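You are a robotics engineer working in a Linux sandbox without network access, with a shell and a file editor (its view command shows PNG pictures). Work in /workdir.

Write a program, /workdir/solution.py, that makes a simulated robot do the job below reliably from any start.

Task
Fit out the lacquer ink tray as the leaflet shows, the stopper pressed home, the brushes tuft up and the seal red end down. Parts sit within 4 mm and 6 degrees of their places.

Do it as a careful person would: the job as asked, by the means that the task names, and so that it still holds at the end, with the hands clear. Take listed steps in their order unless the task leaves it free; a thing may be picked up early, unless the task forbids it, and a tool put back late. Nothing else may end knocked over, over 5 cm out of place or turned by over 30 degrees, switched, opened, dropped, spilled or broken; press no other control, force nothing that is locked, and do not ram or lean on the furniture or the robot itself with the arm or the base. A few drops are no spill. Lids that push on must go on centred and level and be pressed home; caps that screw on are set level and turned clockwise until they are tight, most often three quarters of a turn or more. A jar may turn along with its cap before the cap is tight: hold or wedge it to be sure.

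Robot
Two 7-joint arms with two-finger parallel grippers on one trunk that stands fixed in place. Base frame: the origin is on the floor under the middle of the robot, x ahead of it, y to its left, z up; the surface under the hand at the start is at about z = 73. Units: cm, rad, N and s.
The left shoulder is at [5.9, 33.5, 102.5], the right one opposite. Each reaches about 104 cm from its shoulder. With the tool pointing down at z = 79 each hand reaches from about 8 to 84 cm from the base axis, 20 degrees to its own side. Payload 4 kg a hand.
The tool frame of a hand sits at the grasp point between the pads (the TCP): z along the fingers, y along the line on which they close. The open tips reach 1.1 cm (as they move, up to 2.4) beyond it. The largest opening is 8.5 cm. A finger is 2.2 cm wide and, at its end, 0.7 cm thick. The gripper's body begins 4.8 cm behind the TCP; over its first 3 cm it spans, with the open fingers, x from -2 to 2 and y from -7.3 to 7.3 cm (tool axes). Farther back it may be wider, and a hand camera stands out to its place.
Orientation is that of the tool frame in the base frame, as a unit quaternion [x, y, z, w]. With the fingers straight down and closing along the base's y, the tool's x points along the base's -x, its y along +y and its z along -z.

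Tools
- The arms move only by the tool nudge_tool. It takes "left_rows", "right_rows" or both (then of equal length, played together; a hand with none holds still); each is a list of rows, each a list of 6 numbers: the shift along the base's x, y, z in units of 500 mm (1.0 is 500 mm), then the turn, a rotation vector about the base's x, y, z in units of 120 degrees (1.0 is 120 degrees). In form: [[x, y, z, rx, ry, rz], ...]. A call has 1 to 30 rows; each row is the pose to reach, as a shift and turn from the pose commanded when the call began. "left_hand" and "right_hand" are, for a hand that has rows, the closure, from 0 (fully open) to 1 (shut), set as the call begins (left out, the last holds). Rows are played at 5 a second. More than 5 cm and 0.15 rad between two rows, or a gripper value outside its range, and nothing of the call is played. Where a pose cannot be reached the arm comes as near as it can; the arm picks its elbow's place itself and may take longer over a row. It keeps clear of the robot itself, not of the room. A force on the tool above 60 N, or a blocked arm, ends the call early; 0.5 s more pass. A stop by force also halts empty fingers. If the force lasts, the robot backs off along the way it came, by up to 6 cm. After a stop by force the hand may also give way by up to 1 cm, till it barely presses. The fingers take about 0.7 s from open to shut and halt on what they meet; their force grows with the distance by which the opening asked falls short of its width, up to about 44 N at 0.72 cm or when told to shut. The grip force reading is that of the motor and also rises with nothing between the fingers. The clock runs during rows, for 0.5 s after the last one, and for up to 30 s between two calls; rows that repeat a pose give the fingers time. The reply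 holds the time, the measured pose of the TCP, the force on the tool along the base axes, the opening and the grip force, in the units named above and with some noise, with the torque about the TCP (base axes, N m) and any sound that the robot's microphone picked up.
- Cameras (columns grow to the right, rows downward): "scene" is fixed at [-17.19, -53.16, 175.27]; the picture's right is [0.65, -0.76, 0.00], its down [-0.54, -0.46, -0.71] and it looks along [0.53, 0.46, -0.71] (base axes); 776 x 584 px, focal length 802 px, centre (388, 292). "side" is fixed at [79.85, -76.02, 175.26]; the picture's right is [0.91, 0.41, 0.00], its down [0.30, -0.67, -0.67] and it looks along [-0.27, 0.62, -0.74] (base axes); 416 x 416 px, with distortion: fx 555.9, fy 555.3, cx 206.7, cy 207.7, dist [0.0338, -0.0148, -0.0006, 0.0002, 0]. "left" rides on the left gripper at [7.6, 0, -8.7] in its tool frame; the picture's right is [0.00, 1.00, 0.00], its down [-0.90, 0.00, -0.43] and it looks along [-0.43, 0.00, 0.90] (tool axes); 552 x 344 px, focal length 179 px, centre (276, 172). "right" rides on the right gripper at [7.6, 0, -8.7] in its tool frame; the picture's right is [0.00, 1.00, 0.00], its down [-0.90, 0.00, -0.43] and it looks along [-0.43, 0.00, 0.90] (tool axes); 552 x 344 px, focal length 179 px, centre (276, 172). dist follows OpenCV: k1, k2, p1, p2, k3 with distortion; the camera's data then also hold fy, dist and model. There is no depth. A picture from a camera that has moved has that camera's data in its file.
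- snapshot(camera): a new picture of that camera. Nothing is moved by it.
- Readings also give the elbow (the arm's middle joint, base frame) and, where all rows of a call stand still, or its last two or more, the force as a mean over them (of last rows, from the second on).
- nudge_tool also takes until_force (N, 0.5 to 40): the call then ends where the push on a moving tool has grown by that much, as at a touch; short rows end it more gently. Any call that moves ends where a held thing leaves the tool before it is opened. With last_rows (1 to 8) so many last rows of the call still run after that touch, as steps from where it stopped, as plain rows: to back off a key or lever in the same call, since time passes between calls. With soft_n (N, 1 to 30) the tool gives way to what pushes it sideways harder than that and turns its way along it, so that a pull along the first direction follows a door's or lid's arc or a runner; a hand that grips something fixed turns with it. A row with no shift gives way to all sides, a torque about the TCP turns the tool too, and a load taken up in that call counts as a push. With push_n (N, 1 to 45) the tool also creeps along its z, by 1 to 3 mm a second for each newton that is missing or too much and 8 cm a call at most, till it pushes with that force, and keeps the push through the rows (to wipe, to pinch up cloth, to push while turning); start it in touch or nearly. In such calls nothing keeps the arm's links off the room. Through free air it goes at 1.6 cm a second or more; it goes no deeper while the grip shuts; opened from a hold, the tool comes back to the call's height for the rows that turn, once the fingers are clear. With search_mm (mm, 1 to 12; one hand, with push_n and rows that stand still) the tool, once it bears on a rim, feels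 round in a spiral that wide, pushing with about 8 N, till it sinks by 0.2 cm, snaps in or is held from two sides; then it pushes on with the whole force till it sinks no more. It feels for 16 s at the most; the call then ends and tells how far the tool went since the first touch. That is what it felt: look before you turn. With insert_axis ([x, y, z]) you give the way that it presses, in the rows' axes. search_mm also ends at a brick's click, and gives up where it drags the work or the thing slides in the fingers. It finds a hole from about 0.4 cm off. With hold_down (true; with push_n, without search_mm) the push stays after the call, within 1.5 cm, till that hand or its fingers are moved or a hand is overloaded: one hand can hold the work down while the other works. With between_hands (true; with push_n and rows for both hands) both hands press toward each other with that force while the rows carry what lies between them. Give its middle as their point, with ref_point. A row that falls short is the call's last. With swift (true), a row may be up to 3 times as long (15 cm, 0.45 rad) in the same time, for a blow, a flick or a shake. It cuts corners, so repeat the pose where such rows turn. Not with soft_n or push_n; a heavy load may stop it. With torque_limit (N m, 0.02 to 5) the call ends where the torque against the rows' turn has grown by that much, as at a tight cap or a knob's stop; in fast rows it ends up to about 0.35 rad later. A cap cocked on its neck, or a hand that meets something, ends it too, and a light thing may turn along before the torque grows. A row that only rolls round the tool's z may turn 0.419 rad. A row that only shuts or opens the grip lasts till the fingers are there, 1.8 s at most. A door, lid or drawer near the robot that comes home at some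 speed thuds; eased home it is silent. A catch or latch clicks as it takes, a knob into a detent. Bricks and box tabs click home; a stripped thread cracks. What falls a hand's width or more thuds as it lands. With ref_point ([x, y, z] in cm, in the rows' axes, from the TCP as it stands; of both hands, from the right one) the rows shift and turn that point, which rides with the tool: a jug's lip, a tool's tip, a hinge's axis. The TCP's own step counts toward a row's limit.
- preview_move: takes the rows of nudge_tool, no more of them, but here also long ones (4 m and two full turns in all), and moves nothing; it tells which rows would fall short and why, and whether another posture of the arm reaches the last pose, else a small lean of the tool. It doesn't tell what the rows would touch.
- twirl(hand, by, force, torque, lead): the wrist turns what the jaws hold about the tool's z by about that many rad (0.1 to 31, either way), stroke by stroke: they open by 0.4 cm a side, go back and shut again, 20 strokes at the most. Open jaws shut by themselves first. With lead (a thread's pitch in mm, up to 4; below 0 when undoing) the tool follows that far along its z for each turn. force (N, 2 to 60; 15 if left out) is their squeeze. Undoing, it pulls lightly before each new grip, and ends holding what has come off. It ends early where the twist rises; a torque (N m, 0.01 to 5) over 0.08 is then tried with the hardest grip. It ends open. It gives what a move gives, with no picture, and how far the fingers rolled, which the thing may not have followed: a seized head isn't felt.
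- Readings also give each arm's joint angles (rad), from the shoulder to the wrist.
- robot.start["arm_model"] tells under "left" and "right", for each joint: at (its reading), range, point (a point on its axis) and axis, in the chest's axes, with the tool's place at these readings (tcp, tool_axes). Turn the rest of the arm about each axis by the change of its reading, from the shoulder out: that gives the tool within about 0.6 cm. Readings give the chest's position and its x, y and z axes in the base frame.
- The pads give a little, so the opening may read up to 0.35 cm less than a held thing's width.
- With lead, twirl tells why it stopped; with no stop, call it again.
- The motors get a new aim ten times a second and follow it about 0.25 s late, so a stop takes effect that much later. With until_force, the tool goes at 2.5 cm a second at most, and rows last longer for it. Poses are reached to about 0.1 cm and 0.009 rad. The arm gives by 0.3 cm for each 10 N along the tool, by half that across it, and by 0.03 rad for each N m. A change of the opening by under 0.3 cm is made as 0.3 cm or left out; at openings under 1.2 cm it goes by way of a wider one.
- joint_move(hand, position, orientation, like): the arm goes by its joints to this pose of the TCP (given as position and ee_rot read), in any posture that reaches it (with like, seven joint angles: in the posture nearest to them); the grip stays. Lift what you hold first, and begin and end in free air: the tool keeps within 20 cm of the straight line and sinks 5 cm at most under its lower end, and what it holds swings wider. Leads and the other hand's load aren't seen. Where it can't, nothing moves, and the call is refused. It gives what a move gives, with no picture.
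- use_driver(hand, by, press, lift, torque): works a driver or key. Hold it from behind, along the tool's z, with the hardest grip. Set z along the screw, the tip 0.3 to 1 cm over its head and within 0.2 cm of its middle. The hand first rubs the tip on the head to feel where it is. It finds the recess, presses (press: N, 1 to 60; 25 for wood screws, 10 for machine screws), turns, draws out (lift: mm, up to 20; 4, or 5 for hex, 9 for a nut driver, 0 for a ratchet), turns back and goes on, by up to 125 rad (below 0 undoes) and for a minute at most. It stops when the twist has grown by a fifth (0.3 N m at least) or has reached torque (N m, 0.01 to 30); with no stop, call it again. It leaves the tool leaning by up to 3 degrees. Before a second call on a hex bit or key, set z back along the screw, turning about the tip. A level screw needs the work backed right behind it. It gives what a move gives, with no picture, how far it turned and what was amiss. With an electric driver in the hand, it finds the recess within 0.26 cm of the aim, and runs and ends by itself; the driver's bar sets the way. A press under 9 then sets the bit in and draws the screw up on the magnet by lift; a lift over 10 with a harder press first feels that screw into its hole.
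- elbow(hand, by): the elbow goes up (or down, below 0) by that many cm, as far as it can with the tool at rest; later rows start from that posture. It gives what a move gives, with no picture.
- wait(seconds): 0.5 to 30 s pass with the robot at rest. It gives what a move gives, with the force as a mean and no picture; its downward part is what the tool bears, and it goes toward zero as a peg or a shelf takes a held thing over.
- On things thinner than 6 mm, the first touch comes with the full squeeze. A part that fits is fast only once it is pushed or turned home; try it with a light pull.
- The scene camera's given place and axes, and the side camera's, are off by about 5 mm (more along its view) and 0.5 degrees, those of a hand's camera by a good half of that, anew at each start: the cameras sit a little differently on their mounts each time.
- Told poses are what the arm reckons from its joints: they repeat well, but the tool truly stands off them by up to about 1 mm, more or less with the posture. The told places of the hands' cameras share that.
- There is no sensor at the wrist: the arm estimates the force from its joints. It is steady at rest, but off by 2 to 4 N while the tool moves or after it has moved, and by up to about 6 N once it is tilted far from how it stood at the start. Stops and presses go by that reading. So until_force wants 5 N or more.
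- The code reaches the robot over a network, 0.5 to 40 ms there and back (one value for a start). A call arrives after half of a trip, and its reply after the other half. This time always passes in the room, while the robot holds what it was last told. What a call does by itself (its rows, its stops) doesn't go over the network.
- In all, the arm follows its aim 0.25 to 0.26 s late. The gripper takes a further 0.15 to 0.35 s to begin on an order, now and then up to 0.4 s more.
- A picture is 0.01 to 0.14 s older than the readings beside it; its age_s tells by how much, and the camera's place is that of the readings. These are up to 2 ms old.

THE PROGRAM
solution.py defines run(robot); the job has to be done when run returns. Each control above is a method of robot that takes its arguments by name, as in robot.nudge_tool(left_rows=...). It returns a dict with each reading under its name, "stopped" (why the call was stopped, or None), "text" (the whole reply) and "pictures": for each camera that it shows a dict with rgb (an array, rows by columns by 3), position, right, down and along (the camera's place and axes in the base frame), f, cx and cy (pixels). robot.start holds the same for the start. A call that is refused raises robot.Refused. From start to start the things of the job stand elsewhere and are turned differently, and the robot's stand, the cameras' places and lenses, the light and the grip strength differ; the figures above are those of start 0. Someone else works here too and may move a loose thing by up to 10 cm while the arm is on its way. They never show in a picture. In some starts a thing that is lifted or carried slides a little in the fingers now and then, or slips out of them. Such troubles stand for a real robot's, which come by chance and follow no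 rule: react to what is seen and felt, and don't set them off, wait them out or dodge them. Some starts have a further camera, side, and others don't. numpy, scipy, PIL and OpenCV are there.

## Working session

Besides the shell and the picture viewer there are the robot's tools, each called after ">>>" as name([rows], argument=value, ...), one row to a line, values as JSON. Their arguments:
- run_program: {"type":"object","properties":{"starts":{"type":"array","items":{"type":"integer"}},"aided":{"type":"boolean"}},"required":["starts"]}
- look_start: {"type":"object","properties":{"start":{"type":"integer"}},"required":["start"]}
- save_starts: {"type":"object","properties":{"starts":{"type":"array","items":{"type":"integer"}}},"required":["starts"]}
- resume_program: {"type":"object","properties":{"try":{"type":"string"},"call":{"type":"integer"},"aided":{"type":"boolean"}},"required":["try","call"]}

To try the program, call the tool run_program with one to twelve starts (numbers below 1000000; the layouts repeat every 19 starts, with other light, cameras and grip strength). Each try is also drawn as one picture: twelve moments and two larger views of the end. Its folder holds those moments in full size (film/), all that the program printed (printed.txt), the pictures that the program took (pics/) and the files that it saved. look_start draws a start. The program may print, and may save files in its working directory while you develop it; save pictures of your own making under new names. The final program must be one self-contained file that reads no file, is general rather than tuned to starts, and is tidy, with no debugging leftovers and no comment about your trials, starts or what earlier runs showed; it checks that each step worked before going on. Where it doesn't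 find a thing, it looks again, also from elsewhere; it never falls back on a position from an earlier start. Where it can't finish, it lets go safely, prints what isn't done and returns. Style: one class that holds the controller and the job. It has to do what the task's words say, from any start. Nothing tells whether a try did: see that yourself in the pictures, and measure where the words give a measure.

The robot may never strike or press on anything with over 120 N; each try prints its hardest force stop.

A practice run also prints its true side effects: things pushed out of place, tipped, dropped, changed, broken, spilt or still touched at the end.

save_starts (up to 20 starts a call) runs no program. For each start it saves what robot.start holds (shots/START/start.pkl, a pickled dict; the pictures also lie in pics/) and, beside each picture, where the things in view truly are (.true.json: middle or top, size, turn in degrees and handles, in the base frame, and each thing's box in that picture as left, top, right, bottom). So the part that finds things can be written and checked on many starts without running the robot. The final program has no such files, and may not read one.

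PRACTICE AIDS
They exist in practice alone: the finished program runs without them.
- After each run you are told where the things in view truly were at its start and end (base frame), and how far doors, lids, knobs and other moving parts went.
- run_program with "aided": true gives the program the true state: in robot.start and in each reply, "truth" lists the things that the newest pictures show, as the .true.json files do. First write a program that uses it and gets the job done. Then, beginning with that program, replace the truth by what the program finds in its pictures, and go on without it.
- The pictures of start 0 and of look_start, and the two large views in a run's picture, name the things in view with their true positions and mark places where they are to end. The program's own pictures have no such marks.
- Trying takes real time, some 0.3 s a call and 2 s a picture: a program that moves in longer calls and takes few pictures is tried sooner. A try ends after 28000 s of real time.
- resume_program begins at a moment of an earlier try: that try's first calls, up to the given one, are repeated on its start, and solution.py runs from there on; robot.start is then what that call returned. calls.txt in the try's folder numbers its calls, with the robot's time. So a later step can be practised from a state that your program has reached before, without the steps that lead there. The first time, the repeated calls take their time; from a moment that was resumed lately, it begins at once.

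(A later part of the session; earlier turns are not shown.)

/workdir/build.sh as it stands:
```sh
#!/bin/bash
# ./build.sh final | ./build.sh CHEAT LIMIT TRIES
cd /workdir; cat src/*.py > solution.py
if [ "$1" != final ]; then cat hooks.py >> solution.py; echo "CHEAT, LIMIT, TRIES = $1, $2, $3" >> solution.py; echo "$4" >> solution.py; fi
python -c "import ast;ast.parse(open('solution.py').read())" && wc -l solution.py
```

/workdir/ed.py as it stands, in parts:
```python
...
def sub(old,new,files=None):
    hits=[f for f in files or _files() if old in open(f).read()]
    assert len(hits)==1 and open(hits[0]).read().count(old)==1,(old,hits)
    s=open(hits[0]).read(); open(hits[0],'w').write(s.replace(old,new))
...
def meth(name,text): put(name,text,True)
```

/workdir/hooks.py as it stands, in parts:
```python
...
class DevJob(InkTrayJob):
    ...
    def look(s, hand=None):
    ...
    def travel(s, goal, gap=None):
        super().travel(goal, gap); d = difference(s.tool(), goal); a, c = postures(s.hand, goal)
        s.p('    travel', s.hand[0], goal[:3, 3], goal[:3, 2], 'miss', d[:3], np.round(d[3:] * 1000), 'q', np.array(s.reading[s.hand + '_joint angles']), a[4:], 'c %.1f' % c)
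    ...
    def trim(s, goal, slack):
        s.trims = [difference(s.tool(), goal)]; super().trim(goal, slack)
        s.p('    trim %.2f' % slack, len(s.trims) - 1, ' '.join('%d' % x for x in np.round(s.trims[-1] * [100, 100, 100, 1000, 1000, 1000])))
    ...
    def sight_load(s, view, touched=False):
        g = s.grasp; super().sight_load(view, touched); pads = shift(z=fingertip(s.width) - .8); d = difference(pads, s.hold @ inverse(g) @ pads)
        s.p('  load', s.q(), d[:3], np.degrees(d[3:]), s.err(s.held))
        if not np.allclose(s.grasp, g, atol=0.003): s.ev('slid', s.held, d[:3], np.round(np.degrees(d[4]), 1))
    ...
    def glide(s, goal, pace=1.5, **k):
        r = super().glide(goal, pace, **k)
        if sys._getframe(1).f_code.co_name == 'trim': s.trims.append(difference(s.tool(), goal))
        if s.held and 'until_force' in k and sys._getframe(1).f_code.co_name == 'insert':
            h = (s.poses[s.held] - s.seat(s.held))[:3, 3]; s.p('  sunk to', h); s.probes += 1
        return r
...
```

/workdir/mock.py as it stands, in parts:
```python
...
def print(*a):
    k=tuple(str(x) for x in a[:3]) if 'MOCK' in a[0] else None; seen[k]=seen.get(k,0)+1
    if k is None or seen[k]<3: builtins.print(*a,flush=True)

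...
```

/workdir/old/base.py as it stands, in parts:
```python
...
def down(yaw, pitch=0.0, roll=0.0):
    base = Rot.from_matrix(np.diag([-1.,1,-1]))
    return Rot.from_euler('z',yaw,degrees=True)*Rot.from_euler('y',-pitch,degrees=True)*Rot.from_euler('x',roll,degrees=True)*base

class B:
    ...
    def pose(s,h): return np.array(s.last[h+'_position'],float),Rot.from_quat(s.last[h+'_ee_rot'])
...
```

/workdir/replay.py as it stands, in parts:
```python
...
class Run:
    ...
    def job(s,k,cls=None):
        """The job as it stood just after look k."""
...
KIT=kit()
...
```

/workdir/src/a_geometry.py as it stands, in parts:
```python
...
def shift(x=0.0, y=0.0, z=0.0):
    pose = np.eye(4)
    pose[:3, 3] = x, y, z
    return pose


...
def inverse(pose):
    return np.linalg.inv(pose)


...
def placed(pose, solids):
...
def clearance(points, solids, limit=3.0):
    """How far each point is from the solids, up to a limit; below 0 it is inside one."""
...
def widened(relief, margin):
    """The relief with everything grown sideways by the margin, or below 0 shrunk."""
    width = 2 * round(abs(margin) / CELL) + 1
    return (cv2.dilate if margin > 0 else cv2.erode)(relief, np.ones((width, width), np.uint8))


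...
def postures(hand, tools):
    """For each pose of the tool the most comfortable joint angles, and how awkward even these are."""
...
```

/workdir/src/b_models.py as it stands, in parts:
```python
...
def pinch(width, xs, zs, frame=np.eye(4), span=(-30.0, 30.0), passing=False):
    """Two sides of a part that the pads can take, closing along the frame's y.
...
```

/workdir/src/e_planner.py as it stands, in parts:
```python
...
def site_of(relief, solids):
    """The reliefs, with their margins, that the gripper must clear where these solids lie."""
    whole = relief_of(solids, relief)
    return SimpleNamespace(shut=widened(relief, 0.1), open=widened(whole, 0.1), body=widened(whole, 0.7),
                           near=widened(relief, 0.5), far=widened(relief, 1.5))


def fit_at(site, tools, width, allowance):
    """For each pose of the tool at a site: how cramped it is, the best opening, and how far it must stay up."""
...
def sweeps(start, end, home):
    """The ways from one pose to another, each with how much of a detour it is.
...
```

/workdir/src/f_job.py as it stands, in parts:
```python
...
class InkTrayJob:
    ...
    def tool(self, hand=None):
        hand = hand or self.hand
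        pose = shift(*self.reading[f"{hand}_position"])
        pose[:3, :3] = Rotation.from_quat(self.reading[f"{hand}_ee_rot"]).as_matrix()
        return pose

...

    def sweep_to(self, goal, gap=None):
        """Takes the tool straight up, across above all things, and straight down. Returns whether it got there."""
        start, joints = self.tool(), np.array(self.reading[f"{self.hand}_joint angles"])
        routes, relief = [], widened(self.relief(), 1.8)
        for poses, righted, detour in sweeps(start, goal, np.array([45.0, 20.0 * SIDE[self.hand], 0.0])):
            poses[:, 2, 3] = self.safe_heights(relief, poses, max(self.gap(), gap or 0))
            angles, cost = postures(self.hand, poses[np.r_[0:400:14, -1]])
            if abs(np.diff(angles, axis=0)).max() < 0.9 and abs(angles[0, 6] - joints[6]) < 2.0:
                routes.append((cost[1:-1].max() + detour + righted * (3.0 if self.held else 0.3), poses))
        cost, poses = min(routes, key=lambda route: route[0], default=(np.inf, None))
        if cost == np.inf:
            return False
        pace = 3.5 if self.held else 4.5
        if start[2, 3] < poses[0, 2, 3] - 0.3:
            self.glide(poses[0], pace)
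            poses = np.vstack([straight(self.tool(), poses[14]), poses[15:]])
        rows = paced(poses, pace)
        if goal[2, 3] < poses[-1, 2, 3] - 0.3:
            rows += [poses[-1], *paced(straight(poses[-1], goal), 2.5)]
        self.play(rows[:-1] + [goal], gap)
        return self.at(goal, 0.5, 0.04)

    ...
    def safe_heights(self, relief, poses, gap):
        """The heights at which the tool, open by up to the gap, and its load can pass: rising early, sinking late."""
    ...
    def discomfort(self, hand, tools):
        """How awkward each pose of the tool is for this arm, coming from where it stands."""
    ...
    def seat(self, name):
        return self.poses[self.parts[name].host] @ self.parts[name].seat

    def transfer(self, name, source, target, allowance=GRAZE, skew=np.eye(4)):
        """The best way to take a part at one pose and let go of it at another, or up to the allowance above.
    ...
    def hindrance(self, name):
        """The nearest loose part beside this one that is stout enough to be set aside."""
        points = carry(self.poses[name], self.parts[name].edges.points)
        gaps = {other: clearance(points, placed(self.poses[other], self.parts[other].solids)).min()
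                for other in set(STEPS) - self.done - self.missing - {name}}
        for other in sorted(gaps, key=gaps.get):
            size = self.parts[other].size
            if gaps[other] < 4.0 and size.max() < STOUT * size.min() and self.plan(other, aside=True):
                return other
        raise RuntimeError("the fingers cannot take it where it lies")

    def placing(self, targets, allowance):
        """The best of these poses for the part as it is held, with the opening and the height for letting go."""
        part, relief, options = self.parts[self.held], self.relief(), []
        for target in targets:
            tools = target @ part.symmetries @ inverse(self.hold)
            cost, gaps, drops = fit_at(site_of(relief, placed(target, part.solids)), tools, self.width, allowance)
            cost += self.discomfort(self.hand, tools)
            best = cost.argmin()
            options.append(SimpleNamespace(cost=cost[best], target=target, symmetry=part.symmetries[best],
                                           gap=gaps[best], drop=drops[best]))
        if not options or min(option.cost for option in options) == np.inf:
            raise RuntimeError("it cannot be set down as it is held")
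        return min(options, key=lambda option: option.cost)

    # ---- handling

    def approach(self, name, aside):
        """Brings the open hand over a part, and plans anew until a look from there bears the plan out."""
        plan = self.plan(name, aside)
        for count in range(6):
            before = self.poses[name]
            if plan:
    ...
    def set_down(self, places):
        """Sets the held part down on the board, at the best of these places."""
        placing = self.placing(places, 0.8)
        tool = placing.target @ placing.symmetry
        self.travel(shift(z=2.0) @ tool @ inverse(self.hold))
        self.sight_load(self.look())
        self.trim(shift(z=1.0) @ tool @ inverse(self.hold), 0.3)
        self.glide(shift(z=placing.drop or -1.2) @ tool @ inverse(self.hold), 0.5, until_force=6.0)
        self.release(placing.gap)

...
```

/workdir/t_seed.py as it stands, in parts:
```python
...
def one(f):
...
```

View /workdir/start0/pics/000_scene.png

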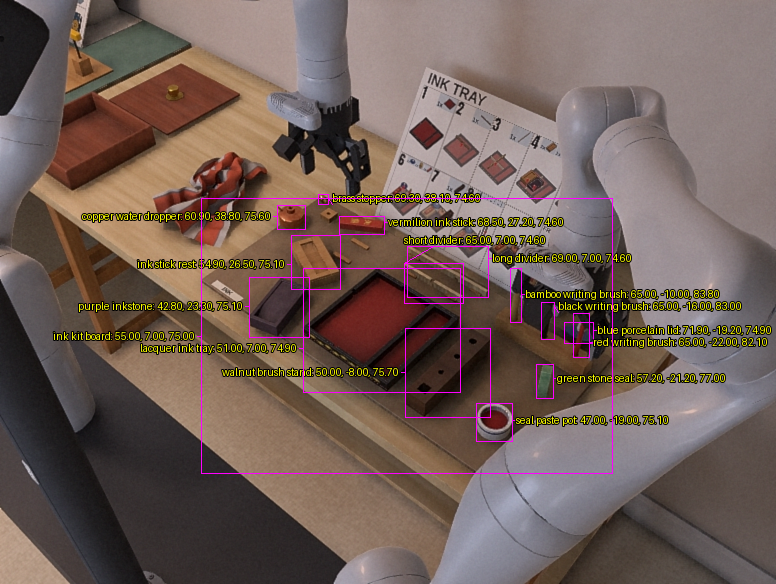

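```bash
cd /workdir && grep -n "def postures" -B25 -A50 src/a_geometry.py | sed -n 1,110p; cat replay.py
```

```text
243-
244-def widened(relief, margin):
245-    """The relief with everything grown sideways by the margin, or below 0 shrunk."""
246-    width = 2 * round(abs(margin) / CELL) + 1
247-    return (cv2.dilate if margin > 0 else cv2.erode)(relief, np.ones((width, width), np.uint8))
248-
249-
250-# ------------------------------------------------------------------------------------ the arms
251-
252-SIDE = {"left": 1.0, "right": -1.0}
253-SHOULDER = np.array([6.0, 33.0, 102.48])
254-UPPER_ARM, FOREARM, WRIST = 42.08, 31.43, 30.95
255-LINK_OFFSETS = 1.18, -1.29
256-JOINT_LIMITS = np.array([[-3.05, -2.2, -3.05, 0.035, -3.05, -2.04, -3.05],
257-                         [3.05, 2.2, 3.05, 2.53, 3.05, 2.04, 3.05]])
258-SWIVELS = np.radians(np.arange(-10, 61, 10.0))
259-DOWN = np.diag([-1.0, 1.0, -1.0, 1.0])
260-
261-
262-def mirrored(hand, pose):
263-    """The right arm is the mirror image of the left one."""
264-    mirror = np.diag([1.0, SIDE[hand], 1.0, 1.0])
265-    return mirror @ pose @ mirror
266-
267-
268:def postures(hand, tools):
269-    """For each pose of the tool the most comfortable joint angles, and how awkward even these are."""
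270-    tools = mirrored(hand, tools)[..., None, :3, :]
271-    up, tool_x, tool_z = np.array([0.0, 0.0, 1.0]), tools[..., 0], tools[..., 2]
272-    line = aim = tools[..., 3] - WRIST * tool_z - SHOULDER + np.zeros((len(SWIVELS), 1))
273-    for _ in range(3):
274-        span = np.linalg.norm(aim, axis=-1, keepdims=True)
275-        way = aim / span
276-        outward = unit(np.cross(up, way))
277-        bulge = np.cos(SWIVELS)[:, None] * np.cross(way, outward) + np.sin(SWIVELS)[:, None] * outward
278-        cosine = np.clip((UPPER_ARM ** 2 + span ** 2 - FOREARM ** 2) / (2 * UPPER_ARM * span), -1, 0.9999)
279-        upper = cosine * way + np.sqrt(1 - cosine ** 2) * bulge
280-        fore = unit(aim - UPPER_ARM * upper)
281-        axis2, axis4 = unit(np.cross(up, upper)), unit(np.cross(bulge, way))
282-        aim = line - LINK_OFFSETS[0] * axis2 - LINK_OFFSETS[1] * axis4
283-    axis6 = unit(np.cross(fore, tool_z))
284-
285-    def swing(a, b, axis):
286-        return np.arctan2((np.cross(a, b) * axis).sum(-1), (a * b).sum(-1))
287-
288-    joints = np.stack([-np.arctan2(upper[..., 1], upper[..., 0]), np.arccos(upper[..., 2]),
289-                       swing(axis2, axis4, upper), swing(upper, fore, axis4),
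290-                       swing(axis4, axis6, fore), swing(fore, tool_z, axis6),
291-                       swing(np.cross(axis6, tool_z), -tool_x, tool_z)], -1)
292-    room = np.minimum(joints - JOINT_LIMITS[0], JOINT_LIMITS[1] - joints)
293-    cost = (1.5 * (SWIVELS - 0.35) ** 2 + 6 * (np.maximum(0.45 - room, 0) ** 2).sum(-1)
294-            + 6 * np.maximum(0.3 - joints[..., 1], 0) ** 2 + 10 * np.maximum(0.6 - joints[..., 5], 0) ** 2
295-            + 2 * np.maximum(abs(joints[..., 4]) - 0.9, 0) ** 2)
296-    cost[(room.min(-1) < 0.1) | (span[..., 0] > UPPER_ARM + FOREARM - 0.7) | (joints[..., 1] < 0.1)] = np.inf
297-    return np.take_along_axis(joints, cost.argmin(-1)[..., None, None], -2)[..., 0, :], cost.min(-1)
298-
299-
300-def upright(x, y, z, yaw=0.0, lean=0.0):
301-    """A pose of the tool that points down, leaning away from its camera's side by the lean."""
302-    return shift(x, y, z) @ turn("z", yaw) @ turn("y", -lean) @ DOWN
from dev import *
class Run:
    def __init__(s,name):
        s.name=name; s.dir='/workdir/runs/'+name; s.S=pickle.load(open(s.dir+'/states.pkl','rb'))
        s.files=[f for f in sorted(glob.glob(s.dir+'/pics/*.png'),key=lambda f:int(os.path.basename(f).split('_')[0])) if not os.path.basename(f).startswith('000')]
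        s.blind=len(s.files)!=len(s.S); s.cache={}
        s.survey=[st['number'] for k,st in enumerate(s.S[:-1]) if k<24 and (st['tag'] in('overlook','survey') and not st['name'] or st['tag']=='correct_camera' and s.S[k+1]['tag']!='correct_camera')]
    def rgb(s,k): return cv2.imread(s.files[k])[...,::-1]
    def view(s,k,cameras=None):
        st=s.S[k]
        if k not in s.cache:
            rgb=s.rgb(k); v=view_of(dict(st['lens'],rgb=rgb)); v.rgb=rgb; v.hand,v.gap,v.tool,v.number=st['hand'],st['gap'],st['tool'],k; s.cache[k]=v
            if len(s.cache)>40: del s.cache[next(x for x in s.cache if x not in s.survey)]
        v=s.cache[k]; v.pose=v.tool@(cameras or s.S[-1]['cameras'])[v.hand]; return v
    def job(s,k,cls=None):
        """The job as it stood just after look k."""
        st=s.S[k]; j=(cls or InkTrayJob).__new__(cls or InkTrayJob); j.parts=KIT; j.cameras=dict(st['cameras']); j.board_colours=dict(st['colours'])
        j.poses,j.since,j.done,j.missing=dict(st['poses']),dict(st['since']),set(st['done']),set(); j.staged=set(); j.count=k+1; j.handicaps=dict.fromkeys(SIDE,0.0)
        j.hand,j.held,j.hold,j.grasp,j.width=st['hand'],st['held'],st['hold'],st['grasp'],st['width']
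        j.reading={}; j.plumb=st.get('plumb')
        for h in SIDE:
            last=[x for x in s.S[:k+1] if x['hand']==h][-1]
            j.reading.update({h+'_position':last['tool'][:3,3],h+'_ee_rot':Rotation.from_matrix(last['tool'][:3,:3]).as_quat(),h+'_finger_gap':last['gap'],h+'_joint angles':last['joints']})
        j.lay_board(st['board']); j.survey_views=[s.view(x) for x in s.survey if x<=k and not s.blind]
        j.views=[s.view(x) for x in [x for x in range(k+1) if not s.S[x]['held'] and not s.blind][-10:]]
        for a,b in st.get('more',{}).items(): setattr(j,a,b)
        return j
    def index(s,name=None,tag=None): return [k for k,st in enumerate(s.S) if name in (None,st['name']) and tag in (None,st['tag'])]
KIT=kit()
def err(pose,n,t):
    if t is None: return ''
    part=KIT[n]; per=360/len(part.symmetries)
    dy=(np.degrees(np.arctan2(pose[1,0],pose[0,0]))-t['yaw']+per/2)%per-per/2 if per>20 else 0
    return '%s y%.1f t%.1f/%d'%(carry(pose,part.middle)-t['centre'],dy,np.degrees(np.arccos(np.clip(pose[2,2],-1,1))),t['tilt'])
def sheet(ims,out='/workdir/v/a.png',cols=4,labels=None): mont(ims,out,cols=cols,scale=1,labels=labels)
def runs(pat): return [Run(os.path.basename(d)) for d in sorted(glob.glob('/workdir/runs/'+pat))]
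def crop(v,c,r,size=200,items=(),gain=.75):
    p,d=project(v,np.array([c],float)); p=p[0]; h=max(r*179/d[0],10); f=size/2/h
    M=np.array([[f,0,size/2-p[0]*f],[0,f,size/2-p[1]*f]])
    im=cv2.warpAffine(np.ascontiguousarray(v.rgb[...,::-1]),M,(size,size),flags=cv2.INTER_CUBIC); im=(255*(im/255.)**gain).astype(np.uint8)
    for (model,pose),col in zip(items,[(0,255,0),(255,0,255),(255,255,0),(0,0,255)]*9):
        q=project(v,carry(pose,model.edges.points[outline(model,pose,v.pose[:3,3])]))[0]@M[:,:2].T+M[:,2]
        for x in q[(abs(q)<5000).all(1)]: cv2.circle(im,(int(round(x[0])),int(round(x[1]))),1,col,-1)
    return im
def fixed_twin(pose,n,t):
    c=[pose@w for w in (np.eye(4),*KIT[n].twins)]
    return min(c,key=lambda p:np.linalg.norm(difference(p,turn('z',t['yaw']))[3:]))
def rectify(v,pose,xs,ys,z,s=24):
    g=np.stack(np.meshgrid(np.arange(*xs,1/s),np.arange(ys[1],ys[0],-1/s),[z]),-1)[:,:,0]
    return sample(np.ascontiguousarray(v.rgb[...,::-1]),project(v,g,pose)[0],cv2.INTER_CUBIC)
def truepose(n,t,az=90):
    p=turn('z',t['yaw']+az)@turn('x',t['tilt'] if t['tilt']>2 else 0)@turn('z',-az)
    return shift(*(np.array(t['centre'])-carry(p,KIT[n].middle)))@p
def surveyed(r,upto):
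    k=r.survey[-1]; j=r.job(k); P=r.S[k+1]['poses']; T=r.S[k+1]['truth']; j.poses={'tray':P['tray']}; j.cameras=r.S[k+1]['cameras']; j.lay_board(P['tray'])
    for n in list(KIT)[1:list(KIT).index(upto)]: j.poses[n]=P[n]; j.since[n]=0
    return j,T
```

```bash
cd /workdir && cat > t_sw.py <<'E'
from replay import *
np.set_printoptions(precision=2,suppress=True,linewidth=200)
r=Run('036_start162'); j=r.job(104); name='black brush'
plan=j.transfer(name,j.poses[name],j.seat(name),KIT[name].allowance)
print(plan.hand,plan.cost,plan.tool[:3,3],plan.tool[:3,2])
j.held=name; j.width=1.0; j.hold=j.grasp=inverse(plan.grasp)
start=shift(z=1.5)@plan.tool
j.reading['left_position']=start[:3,3]
pl=j.placing([j.seat(name)],KIT[name].allowance+.5)
goal=shift(z=5.2)@j.seat(name)@pl.symmetry@inverse(j.hold)
print(goal[:3,3],goal[:3,2],pl.cost, postures('left',goal), postures('left',start))
relief=widened(j.relief(),1.8)
for poses,righted,detour in sweeps(start,goal,np.array([45.,20,0])):
    poses[:,2,3]=j.safe_heights(relief,poses,1.0)
    a,c=postures('left',poses[np.r_[0:400:14,-1]])
    print(righted,'%.2f'%detour,'maxstep %.2f'%abs(np.diff(a,axis=0)).max(),'zmax %.0f'%poses[:,2,3].max(), ''.join('x' if x==np.inf else str(min(9,int(x))) for x in c))
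E
./py t_sw.py
```

```text
left 1.6008052815828346 [ 60.17 -20.49  83.26] [-0.13 -0.48 -0.87]
[47.92 -5.11 89.59] [ 0.25  0.43 -0.87] 0.4644548528187859 (array([ 0.8 ,  0.94, -0.43,  1.07,  0.77,  1.55,  0.82]), np.float64(1.3089532159484472e-06)) (array([ 0.49,  1.22, -0.37,  0.58, -0.16,  1.19, -1.86]), np.float64(1.3089532159484472e-06))
0 0.14 maxstep 5.39 zmax 104 x00000000000000000000000000000
0 0.54 maxstep 5.33 zmax 105 x00000000000000000000000000000
1 0.14 maxstep 6.20 zmax 98 000000xxxxxx000000000000000000
1 0.54 maxstep 5.75 zmax 105 x00000000000000000000000000000
0 0.17 maxstep 0.31 zmax 103 0xxxxxxxxxxxxxxxxxxxxxxxxxx000
0 0.57 maxstep 0.21 zmax 105 xxxxxxxxxxxxxxxxxxxxxxxxx00000
1 0.17 maxstep 0.55 zmax 98 0xxxxxxxxxxx000000000000000000
1 0.57 maxstep 0.57 zmax 102 0xxx00000000000000000000000000
```

```bash
cd /workdir && nproc; ls runs/*/log.txt | awk -F/ '{print substr($2,1,3)}' | uniq -c | tr '\n' ' '; echo; grep "no sweep" runs/0[1-3]*/log.txt | grep held | cut -c1-90; echo; grep -h "does not get there" runs/0[2-3]*/log.txt | wc -l;  grep "slipped from" runs/0[0-3]*/log.txt | cut -c1-100
```

```text
2
      1 006       1 007       6 008       6 011       3 013       6 014       6 015       8 016       1 017       6 018       8 019       6 020       6 021       4 022       1 023       6 024      10 025       1 026       2 028       7 030       2 032       1 034       7 035       7 036 
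runs/015_start38/log.txt:  291 !! no sweep lid held 
runs/015_start38/log.txt:  291 !! no sweep lid held 
runs/016_start38/log.txt:  315 !! no sweep lid held 
runs/016_start38/log.txt:  315 !! no sweep lid held 
runs/019_start57/log.txt:  333 !! no sweep lid held 
runs/019_start57/log.txt:  333 !! no sweep lid held 
runs/019_start71/log.txt:  520 !! no sweep ink stick held 
runs/020_start85/log.txt:  220 !! no sweep pot held moved
runs/020_start85/log.txt:  222 !! no sweep pot held moved
runs/021_start102/log.txt: 1722 !! no sweep black brush held moved
runs/021_start102/log.txt: 1722 !! no sweep black brush held 
runs/022_start109/log.txt: 1176 !! no sweep ink stick held 
runs/024_start110/log.txt: 1303 !! no sweep seal held 
runs/024_start114/log.txt:  434 !! no sweep lid held 
runs/024_start114/log.txt:  434 !! no sweep lid held 
runs/025_start117/log.txt:  298 !! no sweep pot held 
runs/025_start122/log.txt: 1054 !! no sweep dropper held 
runs/025_start122/log.txt: 1063 !! no sweep dropper held 
runs/025_start122/log.txt: 1085 !! no sweep dropper held 
runs/025_start122/log.txt: 1089 !! no sweep dropper held 
runs/028_start128/log.txt:  502 !! no sweep ink stick held 
runs/030_start133/log.txt:  316 !! no sweep lid held 
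runs/030_start133/log.txt:  316 !! no sweep lid held 
runs/035_start152/log.txt:  329 !! no sweep lid held 
runs/035_start152/log.txt:  329 !! no sweep lid held 
runs/036_start162/log.txt:  762 !! no sweep black brush held 

10
runs/011_start23/log.txt:  100 !! FAIL short divider it slipped from the fingers
runs/011_start23/log.txt:  156 !! FAIL long divider it slipped from the fingers
runs/013_start20/log.txt:  229 !! FAIL pot it slipped from the fingers
runs/013_start20/log.txt:  430 !! FAIL ink stick it slipped from the fingers
runs/013_start23/log.txt:  207 !! FAIL rest it slipped from the fingers
runs/014_start33/log.txt:  171 !! FAIL long divider it slipped from the fingers
runs/014_start33/log.txt:  488 !! FAIL stopper it slipped from the fingers
runs/015_start27/log.txt:  100 !! FAIL short divider it slipped from the fingers
runs/015_start27/log.txt:  354 !! FAIL lid it slipped from the fingers
runs/015_start40/log.txt:  310 !! FAIL stopper it slipped from the fingers
runs/015_start40/log.txt:  342 !! FAIL stopper it slipped from the fingers
runs/015_start41/log.txt:  152 !! FAIL inkstone it slipped from the fingers
runs/015_start41/log.txt:  382 !! FAIL stopper it slipped from the fingers
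runs/016_start37/log.txt:  326 !! FAIL stopper it slipped from the fingers
runs/016_start40/log.txt:  312 !! FAIL stopper it slipped from the fingers
runs/016_start53/log.txt:  124 !! FAIL long divider it slipped from the fingers
runs/018_start53/log.txt:  427 !! FAIL ink stick it slipped from the fingers
runs/019_start57/log.txt:  120 !! FAIL long divider it slipped from the fingers
runs/019_start61/log.txt:  510 !! FAIL ink stick it slipped from the fingers
runs/019_start73/log.txt:  305 !! FAIL lid it slipped from the fingers
runs/019_start73/log.txt:  380 !! FAIL stopper it slipped from the fingers
runs/019_start74/log.txt:  233 !! FAIL pot it slipped from the fingers
runs/019_start75/log.txt:  260 !! FAIL pot it slipped from the fingers
runs/019_start75/log.txt:  367 !! FAIL lid it slipped from the fingers
runs/020_start73/log.txt:  651 !! FAIL red brush it slipped from the fingers
runs/020_start74/log.txt:  614 !! FAIL seal it slipped from the fingers
runs/021_start101/log.txt:  228 !! FAIL pot it slipped from the fingers
runs/021_start102/log.txt:  620 !! FAIL red brush it slipped from the fingers
runs/021_start104/log.txt:  151 !! FAIL inkstone it slipped from the fingers
runs/021_start104/log.txt:  250 !! FAIL pot it slipped from the fingers
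runs/022_start109/log.txt:  197 !! FAIL rest it slipped from the fingers
runs/022_start109/log.txt:  478 !! FAIL stopper it slipped from the fingers
runs/024_start110/log.txt:  417 !! FAIL dropper it slipped from the fingers
runs/024_start113/log.txt: 1314 !! FAIL seal it slipped from the fingers
runs/024_start113/log.txt: 1508 !! FAIL seal it slipped from the fingers
runs/025_start117/log.txt:   98 !! FAIL short divider it slipped from the fingers
runs/025_start119/log.txt:  339 !! FAIL stopper it slipped from the fingers
runs/025_start119/log.txt:  857 !! FAIL seal it slipped from the fingers
runs/025_start121/log.txt:  191 !! FAIL inkstone it slipped from the fingers
runs/025_start121/log.txt:  263 !! FAIL rest it slipped from the fingers
runs/025_start122/log.txt:  140 !! FAIL long divider it slipped from the fingers
runs/025_start122/log.txt:  325 !! FAIL dropper it slipped from the fingers
runs/025_start122/log.txt:  441 !! FAIL lid it slipped from the fingers
runs/025_start122/log.txt:  545 !! FAIL stopper it slipped from the fingers
runs/025_start124/log.txt:  156 !! FAIL inkstone it slipped from the fingers
runs/025_start124/log.txt:  334 !! FAIL lid it slipped from the fingers
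runs/025_start124/log.txt:  490 !! FAIL ink stick it slipped from the fingers
runs/030_start133/log.txt:  503 !! FAIL stand it slipped from the fingers
runs/030_start134/log.txt:  636 !! FAIL seal it slipped from the fingers
runs/030_start135/log.txt:  712 !! FAIL red brush it slipped from the fingers
runs/035_start151/log.txt:  157 !! FAIL long divider it slipped from the fingers
runs/035_start151/log.txt:  261 !! FAIL inkstone it slipped from the fingers
runs/035_start151/log.txt:  482 !! FAIL dropper it slipped from the fingers
runs/035_start151/log.txt:  594 !! FAIL stopper it slipped from the fingers
runs/035_start152/log.txt:  693 !! FAIL seal it slipped from the fingers
runs/035_start155/log.txt:  127 !! FAIL long divider it slipped from the fingers
runs/036_start162/log.txt:  167 !! FAIL inkstone it slipped from the fingers
runs/036_start162/log.txt:  469 !! FAIL dropper it slipped from the fingers
runs/036_start162/log.txt:  774 !! FAIL black brush it slipped from the fingers
runs/036_start163/log.txt:  364 !! FAIL stopper it slipped from the fingers
runs/036_start164/log.txt:  165 !! FAIL long divider it slipped from the fingers
```

```bash
cd /workdir && cp -r src src_bak_036 && cat ed.py | head -30 && cat > e1.py <<'E'
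from ed import *
sub('''        gaps = {other: clearance(points, placed(self.poses[other], self.parts[other].solids)).min()
''','''        gaps = {other: clearance(points, placed(self.poses[other], self.parts[other].solids), 4.0).min()
''')
sub('''    def sweep_to(self, goal, gap=None):
        """Takes the tool straight up, across above all things, and straight down. Returns whether it got there."""
        start, joints''','''    def route(self, goal, gap=None):
        """The best way across to a pose above all things, as closely spaced poses, if the arm can follow one."""
        start, joints''')
sub('''        cost, poses = min(routes, key=lambda route: route[0], default=(np.inf, None))
        if cost == np.inf:
            return False
        pace = 3.5 if self.held else 4.5
        if start[2, 3] < poses[0, 2, 3] - 0.3:
''','''        cost, poses = min(routes, key=lambda route: route[0], default=(np.inf, None))
        return poses if cost < np.inf else None

    def sweep_to(self, goal, gap=None):
        """Takes the tool straight up, across, and straight down to a pose. Returns whether it got there."""
        poses, pace = self.route(goal, gap), 3.5 if self.held else 4.5
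        if poses is None:
            return False
        if self.tool()[2, 3] < poses[0, 2, 3] - 0.3:
''')
meth('placing','''    def placing(self, targets, allowance):
        """The best of these poses for the part as it is held, with the opening and the height for letting go.

        One to which the part can be carried low is preferred.
        """
        part, relief, options = self.parts[self.held], self.relief(), []
        for target in targets:
            tools = target @ part.symmetries @ inverse(self.hold)
            cost, gaps, drops = fit_at(site_of(relief, placed(target, part.solids)), tools, self.width, allowance)
            cost += self.discomfort(self.hand, tools)
            options += [SimpleNamespace(cost=cost[k], pose=target @ part.symmetries[k], symmetry=part.symmetries[k],
                                        gap=gaps[k], drop=drops[k]) for k in np.flatnonzero(cost < np.inf)]
        if not options:
            raise RuntimeError("it cannot be set down as it is held")
        options.sort(key=lambda option: option.cost)
        for option in options[:12]:
            above = shift(z=part.depth + 2.5) @ option.pose @ inverse(self.hold)
            if option.cost < options[0].cost + 2.0 and self.route(above) is not None:
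                return option
        return options[0]
''')
sub('''        tool = placing.target @ placing.symmetry
        self.travel(shift(z=2.0) @ tool @ inverse(self.hold))
        self.sight_load(self.look())
        self.trim(shift(z=1.0) @ tool @ inverse(self.hold), 0.3)
        self.glide(shift(z=placing.drop or -1.2) @ tool @ inverse(self.hold), 0.5, until_force=6.0)
''','''        self.travel(shift(z=2.0) @ placing.pose @ inverse(self.hold))
        self.sight_load(self.look())
        self.trim(shift(z=1.0) @ placing.pose @ inverse(self.hold), 0.3)
        self.glide(shift(z=placing.drop or -1.2) @ placing.pose @ inverse(self.hold), 0.5, until_force=6.0)
''')
E
python e1.py; ./build.sh False 2200 8; grep -n "placing" hooks.py
cat > t_sw.py <<'E'
from replay import *
import time
np.set_printoptions(precision=2,suppress=True,linewidth=200)
for run,name,t in [('036_start162','black brush',762),('035_start152','lid',329),('030_start133','lid',316),('028_start128','ink stick',502),('025_start117','pot',298),('024_start110','seal',1303),('022_start109','ink stick',1176),('019_start71','ink stick',520)]:
    r=Run(run); k=max(k for k,s in enumerate(r.S) if s['t']<t); j=r.job(k)
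    plan=j.plan(name)
    if not plan: print(run,name,'no plan'); continue
    print(run,name,r.S[k]['tag'],plan.hand,'%.1f'%plan.cost,plan.tool[:3,3],plan.tool[:3,2],'lift',[h for h in range(3,25,3) if postures(plan.hand,shift(z=h)@plan.tool)[1]<np.inf][-1:])
    j.hand=h=plan.hand; j.held=name; j.width=plan.pinch.width; j.hold=j.grasp=inverse(plan.grasp)
    start=shift(z=1.5)@plan.tool
    j.reading[h+'_position']=start[:3,3]; j.reading[h+'_ee_rot']=Rotation.from_matrix(start[:3,:3]).as_quat(); j.reading[h+'_joint angles']=postures(h,start)[0]; j.reading[h+'_finger_gap']=j.width
    t0=time.time(); pl=j.placing([plan.target],KIT[name].allowance+.5); t0=time.time()-t0
    goal=shift(z=KIT[name].depth+2.5)@pl.pose@inverse(j.hold); ro=j.route(goal)
    print('   ',goal[:3,3],goal[:3,2],'%.2f'%pl.cost,'route',None if ro is None else ro[:,2,3].max().round(), '%.1fs'%t0)
E
./py t_sw.py
```

```text
"""Edits on the sources: put(name, text) replaces a function or method, sub(old, new) replaces text."""
import glob,re
def _files(): return sorted(glob.glob('/workdir/src/*.py'))
def sub(old,new,files=None):
    hits=[f for f in files or _files() if old in open(f).read()]
    assert len(hits)==1 and open(hits[0]).read().count(old)==1,(old,hits)
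    s=open(hits[0]).read(); open(hits[0],'w').write(s.replace(old,new))
def put(name,text,method=False):
    ind='    ' if method else ''
    pat=re.compile(r'^(?:%s@.*\n)?%sdef %s\(.*\n(?:(?:%s    .*)?\n)*'%(ind,ind,name,ind),re.M)
    hits=[(f,m) for f in _files() if ('f_job' in f)==method for m in pat.finditer(open(f).read())]
    assert len(hits)==1,(name,len(hits))
    f,m=hits[0]; s=open(f).read(); old=m.group(0); tail=old[len(old.rstrip('\n')):]
    open(f,'w').write(s[:m.start()]+(text.strip('\n')+tail if text.strip() else '')+s[m.end():])
def meth(name,text): put(name,text,True)
2283 solution.py
036_start162 black brush approach left 1.6 [ 60.17 -20.49  83.26] [-0.13 -0.48 -0.87] lift [12]
    [48.09 -3.82 89.59] [ 0.13 -0.48 -0.87] 1.49 route 103.0 0.8s
035_start152 lid approach right 1.6 [ 72.51 -19.39  77.72] [-0.14  0.08 -0.99] lift [6]
    [56.47 12.12 83.51] [ 0.12  0.23 -0.97] 0.07 route None 1.3s
030_start133 lid approach right 1.5 [ 72.69 -19.42  77.66] [-0.14  0.07 -0.99] lift [3]
    [56.72 12.25 83.55] [ 0.13  0.22 -0.97] 0.07 route None 1.3s
028_start128 ink stick approach left 2.7 [31.34 27.95 75.98] [-0.08 -0.7  -0.71] lift [24]
    [45.85 25.85 79.99] [-0.5  -0.5  -0.71] 0.83 route None 0.1s
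025_start117 pot approach right 1.8 [ 67.57 -41.83  77.26] [-0.26 -0.03 -0.96] lift [12]
    [51.64 -7.59 82.03] [-0. -0. -1.] 0.05 route 98.0 0.1s
024_start110 seal approach right 2.6 [ 48.46 -10.84  76.66] [-0.21  0.46 -0.87] lift [24]
    [49.73 -1.43 85.6 ] [-0.01  0.87 -0.5 ] 1.46 route None 0.1s
022_start109 ink stick approach left 2.5 [31.31 28.42 75.99] [-0.08 -0.7  -0.71] lift [24]
    [45.75 25.85 80.51] [-0.5  -0.5  -0.71] 0.83 route None 0.1s
019_start71 ink stick approach left 2.5 [31.32 28.38 75.97] [-0.08 -0.7  -0.71] lift [24]
    [45.75 25.85 80.51] [-0.5  -0.5  -0.71] 0.83 route None 0.1s
```

```bash
cd /workdir && awk 'length>120' src/*.py; sed -n 1,133p src/a_geometry.py; cat build.sh
```

```text
"""Fits out the lacquer ink tray as its leaflet shows.

Every part is modelled by convex solids and found by fitting that model to pictures of the hand
cameras. A planner picks a grasp that is clear both where the part lies and where it belongs,
each part is set in by touch, and every step is checked before the next one begins.
Lengths are in cm, angles in degrees unless said otherwise, and a pose is a 4 x 4 matrix.
"""
import contextlib
import functools
import itertools
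from types import SimpleNamespace

import cv2
import numpy as np
from scipy.spatial.transform import Rotation


# ---------------------------------------------------------------------------------- geometry

def shift(x=0.0, y=0.0, z=0.0):
    pose = np.eye(4)
    pose[:3, 3] = x, y, z
    return pose


def turn(axis, degrees):
    pose = np.eye(4)
    i, j = {"x": (1, 2), "y": (2, 0), "z": (0, 1)}[axis]
    cos, sin = np.cos(np.radians(degrees)), np.sin(np.radians(degrees))
    pose[i, i], pose[i, j], pose[j, i], pose[j, j] = cos, -sin, sin, cos
    return pose


def rigid(steps):
    """Poses from six numbers each: a shift and a rotation vector (rad)."""
    steps = np.asarray(steps, float)
    poses = np.zeros(steps.shape[:-1] + (4, 4))
    poses[..., :3, :3] = Rotation.from_rotvec(steps[..., 3:]).as_matrix()
    poses[..., :3, 3] = steps[..., :3]
    poses[..., 3, 3] = 1.0
    return poses


def stepped(pose, steps, about=None):
    """The pose shifted along the base axes and turned about a point, its origin by default."""
    about = pose[:3, 3] if about is None else about
    return shift(*about) @ rigid(steps) @ shift(*-about) @ pose


def difference(start, end):
    """The step that leads from one pose to another."""
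    rotation = Rotation.from_matrix(end[:3, :3] @ start[:3, :3].T)
    return np.r_[end[:3, 3] - start[:3, 3], rotation.as_rotvec()]


def flat(pose, height):
    """The level pose at this height that has the same place and bearing."""
    return shift(*pose[:2, 3], height) @ turn("z", np.degrees(np.arctan2(pose[1, 0], pose[0, 0])))


def inverse(pose):
    return np.linalg.inv(pose)


def carry(pose, points):
    """Points taken through one pose, or through each of a stack of poses."""
    moved = points @ np.swapaxes(pose[..., :3, :3], -1, -2)
    return moved + (pose[:, None, :3, 3] if pose.ndim > 2 and points.ndim > 1 else pose[..., :3, 3])


def unit(vectors):
    return vectors / np.maximum(np.linalg.norm(vectors, axis=-1, keepdims=True), 1e-9)


def angle(one, other):
    return np.degrees(np.arccos(np.clip(unit(one) @ unit(other), -1.0, 1.0)))


def prism(lower, upper, material):
    """The convex solid between two rings of corners, each running counter-clockwise."""
    corners = np.vstack([lower, upper]).astype(float)
    lower, upper = np.split(corners, 2)
    sides = np.cross(np.roll(lower + upper, -1, 0) - lower - upper, upper - lower)
    top = np.cross(lower[1] - lower[0], lower[2] - lower[1])
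    normals = unit(np.vstack([sides, top, -top]))
    return SimpleNamespace(corners=corners, normals=normals, material=material,
                           offsets=(corners @ normals.T).max(0))


def box(xs, ys, zs, material):
    ring = [(xs[0], ys[0]), (xs[1], ys[0]), (xs[1], ys[1]), (xs[0], ys[1])]
    return prism([(*p, zs[0]) for p in ring], [(*p, zs[1]) for p in ring], material)


def block(width, length, zs, material, at=(0.0, 0.0)):
    return box(at[0] + np.array([-0.5, 0.5]) * width, at[1] + np.array([-0.5, 0.5]) * length,
               zs, material)


def drum(radii, zs, material, at=(0.0, 0.0)):
    """An upright cylinder, or with two radii a cone."""
    radii = np.broadcast_to(radii, 2)
    count = 24 if radii.max() > 1.0 else 16
    phase = np.arange(count) * 2 * np.pi / count
    ring = np.c_[np.cos(phase), np.sin(phase), np.zeros(count)] / np.cos(np.pi / count) ** 0.5
    return prism(*(ring * r + (*at, z) for r, z in zip(radii, zs)), material)


def wedge(xs, ring, material):
    """A solid with this outline in y and z."""
    return prism(*([(x, *p) for p in ring] for x in xs), material)


def hoop(inner, outer, zs, material, count=20):
    """A round wall, made of straight pieces."""
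    pieces = []
    for a, b in zip(range(count), range(1, count + 1)):
        ring = [r * np.exp(2j * np.pi * k / count) / np.cos(np.pi / count) ** 0.5
                for r, k in ((inner, a), (outer, a), (outer, b), (inner, b))]
        pieces.append(prism(*([(p.real, p.imag, z) for p in ring] for z in zs), material))
    return pieces


def placed(pose, solids):
    result = []
    for solid in solids:
        normals = solid.normals @ pose[:3, :3].T
        result.append(SimpleNamespace(corners=carry(pose, solid.corners), normals=normals,
                                      offsets=solid.offsets + normals @ pose[:3, 3],
                                      material=solid.material))
    return result


#!/bin/bash
# ./build.sh final | ./build.sh CHEAT LIMIT TRIES
cd /workdir; cat src/*.py > solution.py
if [ "$1" != final ]; then cat hooks.py >> solution.py; echo "CHEAT, LIMIT, TRIES = $1, $2, $3" >> solution.py; echo "$4" >> solution.py; fi
python -c "import ast;ast.parse(open('solution.py').read())" && wc -l solution.py
```

```bash
cd /workdir && cat src/c_vision.py; python -m pyflakes --version 2>&1 | head -1
```

```text
# ------------------------------------------------------------------------------------- seeing

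DARK, EDGE_NOISE, EDGE_CONTRAST = 0.12, 0.06, 0.07
SEEN, GLIMPSED, CLEAR = 0.35, 0.25, 3.0
PIXEL_STEP = np.float32(1 / 8192)


def packed(values):
    """Values between -4 and 4 in whole steps, which take less room."""
    return np.int16(np.rint(values / PIXEL_STEP))


def view_of(picture):
    """A picture with its camera, its colours and the strength of its edges in each direction."""
    pose = shift(*picture["position"])
    pose[:3, :3] = Rotation.from_matrix(np.array([picture[key] for key in ("right", "down", "along")]).T).as_matrix()
    image = cv2.GaussianBlur(np.float32(picture["rgb"]) / 255, (0, 0), 0.6)
    colours = cv2.transform(np.log(cv2.GaussianBlur(image, (0, 0), 0.6) + 0.04),
                            np.array([[1 / 3, 1 / 3, 1 / 3], [1, -1, 0], [0, 1, -1]]))
    x, y = (cv2.Sobel(np.log(image + DARK), -1, k, 1 - k) / 8 for k in (1, 0))
    tensor = np.dstack([(x * x).sum(2), (y * y).sum(2), (x * y).sum(2)])
    return SimpleNamespace(pose=pose, focal=picture["f"], centre=np.array([picture["cx"], picture["cy"]]) - 0.5,
                           shape=image.shape[:2], image=packed(image), colours=packed(colours), tensor=packed(tensor),
                           light=None, best=None, layers={})


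def project(view, points, pose=np.eye(4)):
    """The pixels of these points, and their depths."""
    local = carry(np.float32(inverse(view.pose) @ pose), np.float32(points))
    depth = np.maximum(local[..., 2], 0.05)
    return view.centre + view.focal * local[..., :2] / depth[..., None], depth


def render(view, solids):
    """The pixels that these solids would fill at half the view's resolution, with their depths and materials."""
    size = np.array(view.shape[::-1]) // 2
    depth, material = np.full(size[::-1], 999.0, np.float32), np.zeros(size[::-1], np.uint8)
    for solid in solids:
        pixels, depths = project(view, solid.corners)
        low = np.clip(np.floor(pixels.min(0) / 2), 0, size).astype(int)
        high = np.clip(np.ceil(pixels.max(0) / 2) + 1, 0, size).astype(int)
        if depths.max() < 0.1 or (high <= low).any():
            continue
        window = np.s_[low[1]:high[1], low[0]:high[0]]
        rows, columns = 2 * np.mgrid[window] + 0.5
        rays = np.stack([columns - view.centre[0], rows - view.centre[1], np.full(rows.shape, view.focal)], -1)
        reach = strike(solid, view.pose[:3, 3], rays.reshape(-1, 3) @ view.pose[:3, :3].T / view.focal)[0]
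        nearer = reach.reshape(rows.shape) < depth[window]
        depth[window][nearer] = reach[nearer.ravel()]
        material[window][nearer] = MATERIALS.index(solid.material)
    filled = depth < 999.0
    return np.int32(np.flatnonzero(filled)), depth[filled], material[filled]


def composed(view, layers):
    """The depth and the material that these rendered layers together show at each pixel."""
    shape = np.array(view.shape) // 2
    depth, material = np.full(shape.prod(), 999.0, np.float32), np.zeros(shape.prod(), np.uint8)
    for pixels, depths, materials in layers:
        nearer = depths < depth[pixels]
        depth[pixels[nearer]], material[pixels[nearer]] = depths[nearer], materials[nearer]
    return depth.reshape(shape), material.reshape(shape)


def sample(image, pixels, blend=cv2.INTER_LINEAR):
    """The picture's values between its pixels."""
    flat = pixels.reshape(-1, pixels.shape[-2], 2).astype(np.float32)
    values = cv2.remap(image, flat, None, blend, borderMode=cv2.BORDER_REPLICATE)
    return values.reshape(pixels.shape[:-1] + image.shape[2:]) * (PIXEL_STEP if image.dtype == np.int16 else 1)


def outline(model, pose, eye):
    """Which of the model's edge points show from this place as a border, a fold or a change of colour."""
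    eye, points = carry(inverse(pose), eye), model.edges.points
    if not model.solids:
        return np.ones(len(points), bool)
    rays = points - eye
    distance = np.linalg.norm(rays, axis=1)
    across = unit(np.cross(rays, model.edges.along))
    rays = unit(np.vstack([rays, rays + 0.012 * across, rays - 0.012 * across]))
    reach, normal, material = np.full(len(rays), 1e3), np.zeros_like(rays), np.zeros(len(rays), int)
    for solid in model.solids:
        met, face = strike(solid, eye, rays)
        nearer = met < reach
        reach[nearer], normal[nearer] = met[nearer], solid.normals[face[nearer]]
        material[nearer] = MATERIALS.index(solid.material)
    reach, normal, material = (np.split(values, 3) for values in (reach, normal, material))
    border = (np.maximum(*reach[1:]) > distance + 0.4) & (abs(reach[1] - reach[2]) > 0.4)
    fold = ((normal[1] * normal[2]).sum(1) < 0.8) & (reach[1] < 1e3)
    return (reach[0] > distance - 0.05) & (border | fold | (material[1] != material[2]))


def unhidden(cover, pixels, depths):
    """Whether the points lie in the picture and before all else that it shows."""
    return depths < sample(cover, pixels / 2 - 0.25, cv2.INTER_NEAREST)


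def edge_terms(sight, model, pose, reach):
    """Looks across each edge of the model for the edge in the picture.

    Returns rows of: the edge point, how its pixel moves with it, the way to the edge found and its weight.
    """
    view = sight.view
    shown = outline(model, pose, view.pose[:3, 3])
    points, along = carry(pose, model.edges.points[shown]), model.edges.along[shown] @ pose[:3, :3].T
    pixels, depths = project(view, points)
    free = unhidden(sight.cover, pixels, depths)
    if not free.any():
        return np.zeros((0, 8))
    points, pixels, depths = points[free], pixels[free], depths[free]
    run = (project(view, points + 0.01 * along[free])[0] - pixels) * 100 * model.edges.length[shown][free, None]
    tangent = unit(run)
    normal = tangent[:, ::-1] * (1, -1)
    offsets = np.arange(-reach - 1, reach + 1.1, 0.5)
    lines = pixels[:, None] + offsets[:, None] * normal[:, None]
    profile = sum(sample(view.image, lines + side * tangent[:, None]) for side in (-1, 0, 1)) / 3
    slope = np.linalg.norm(profile[:, 2:] - profile[:, :-2], axis=2)
    before, here, after = slope[:, :-2], slope[:, 1:-1], slope[:, 2:]
    contrast = here / (profile[:, 2:-2].mean(2) + DARK) * (here >= before) * (here > after)
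    pick = np.arange(len(points)), (np.sqrt(contrast) * np.exp(-(offsets[2:-2] / reach) ** 2)).argmax(1)
    way = offsets[2:-2][pick[1]] + 0.25 * (after - before)[pick] / np.maximum((2 * here - before - after)[pick], 1e-6)
    weight = contrast[pick] ** 2 / (contrast[pick] ** 2 + EDGE_NOISE ** 2)
    weight = weight * np.minimum(np.linalg.norm(run, axis=1) / 3, 1.0)
    lean = ((pixels - view.centre) * normal).sum(1, keepdims=True) / view.focal
    gradient = np.c_[normal, -lean] @ view.pose[:3, :3].T * (view.focal / depths[:, None])
    return np.c_[points, gradient, np.clip(way, -reach, reach), weight]


def robust_step(matrix, offsets, weights, stiffness, strain, scale):
    """The step that explains the offsets, outliers aside, against springs to the expected pose."""
    step = np.zeros(matrix.shape[1])
    for _ in range(4):
        weight = weights / (1 + ((offsets - matrix @ step) / scale) ** 2) ** 2
        information = matrix.T @ (matrix * weight[:, None]) + stiffness
        step = np.linalg.solve(information, matrix.T @ (weight * offsets) - stiffness @ strain)
    return step


def springs(spread, axes=np.eye(3)):
    """The stiffness for a pose known to within these spreads (cm and degrees) along these axes."""
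    frame = np.kron(np.eye(2), axes)
    return frame @ np.diag((np.asarray(spread, float) * np.repeat([1.0, np.pi / 180], 3)) ** -2) @ frame.T


def align(sights, model, pose, stiffness, reaches=(4, 3, 2, 2), expected=None, about=None):
    """The pose at which the model's edges lie on those of the pictures."""
    expected = pose if expected is None else expected
    middle = shift(*(model.middle if about is None else about))
    for reach in reaches:
        terms = np.vstack([edge_terms(sight, model, pose, reach) for sight in sights])
        centre = (pose @ middle)[:3, 3]
        strain = difference(expected @ middle, pose @ middle)
        levers = np.c_[terms[:, 3:6], np.cross(terms[:, :3] - centre, terms[:, 3:6])]
        pose = stepped(pose, robust_step(levers, terms[:, 6], terms[:, 7], stiffness, strain, reach / 2), centre)
    return pose
python3.13: No module named pyflakes
```

```bash
cd /workdir && ./build.sh final && cp solution.py final_037.py
```

```text
2123 solution.py
```

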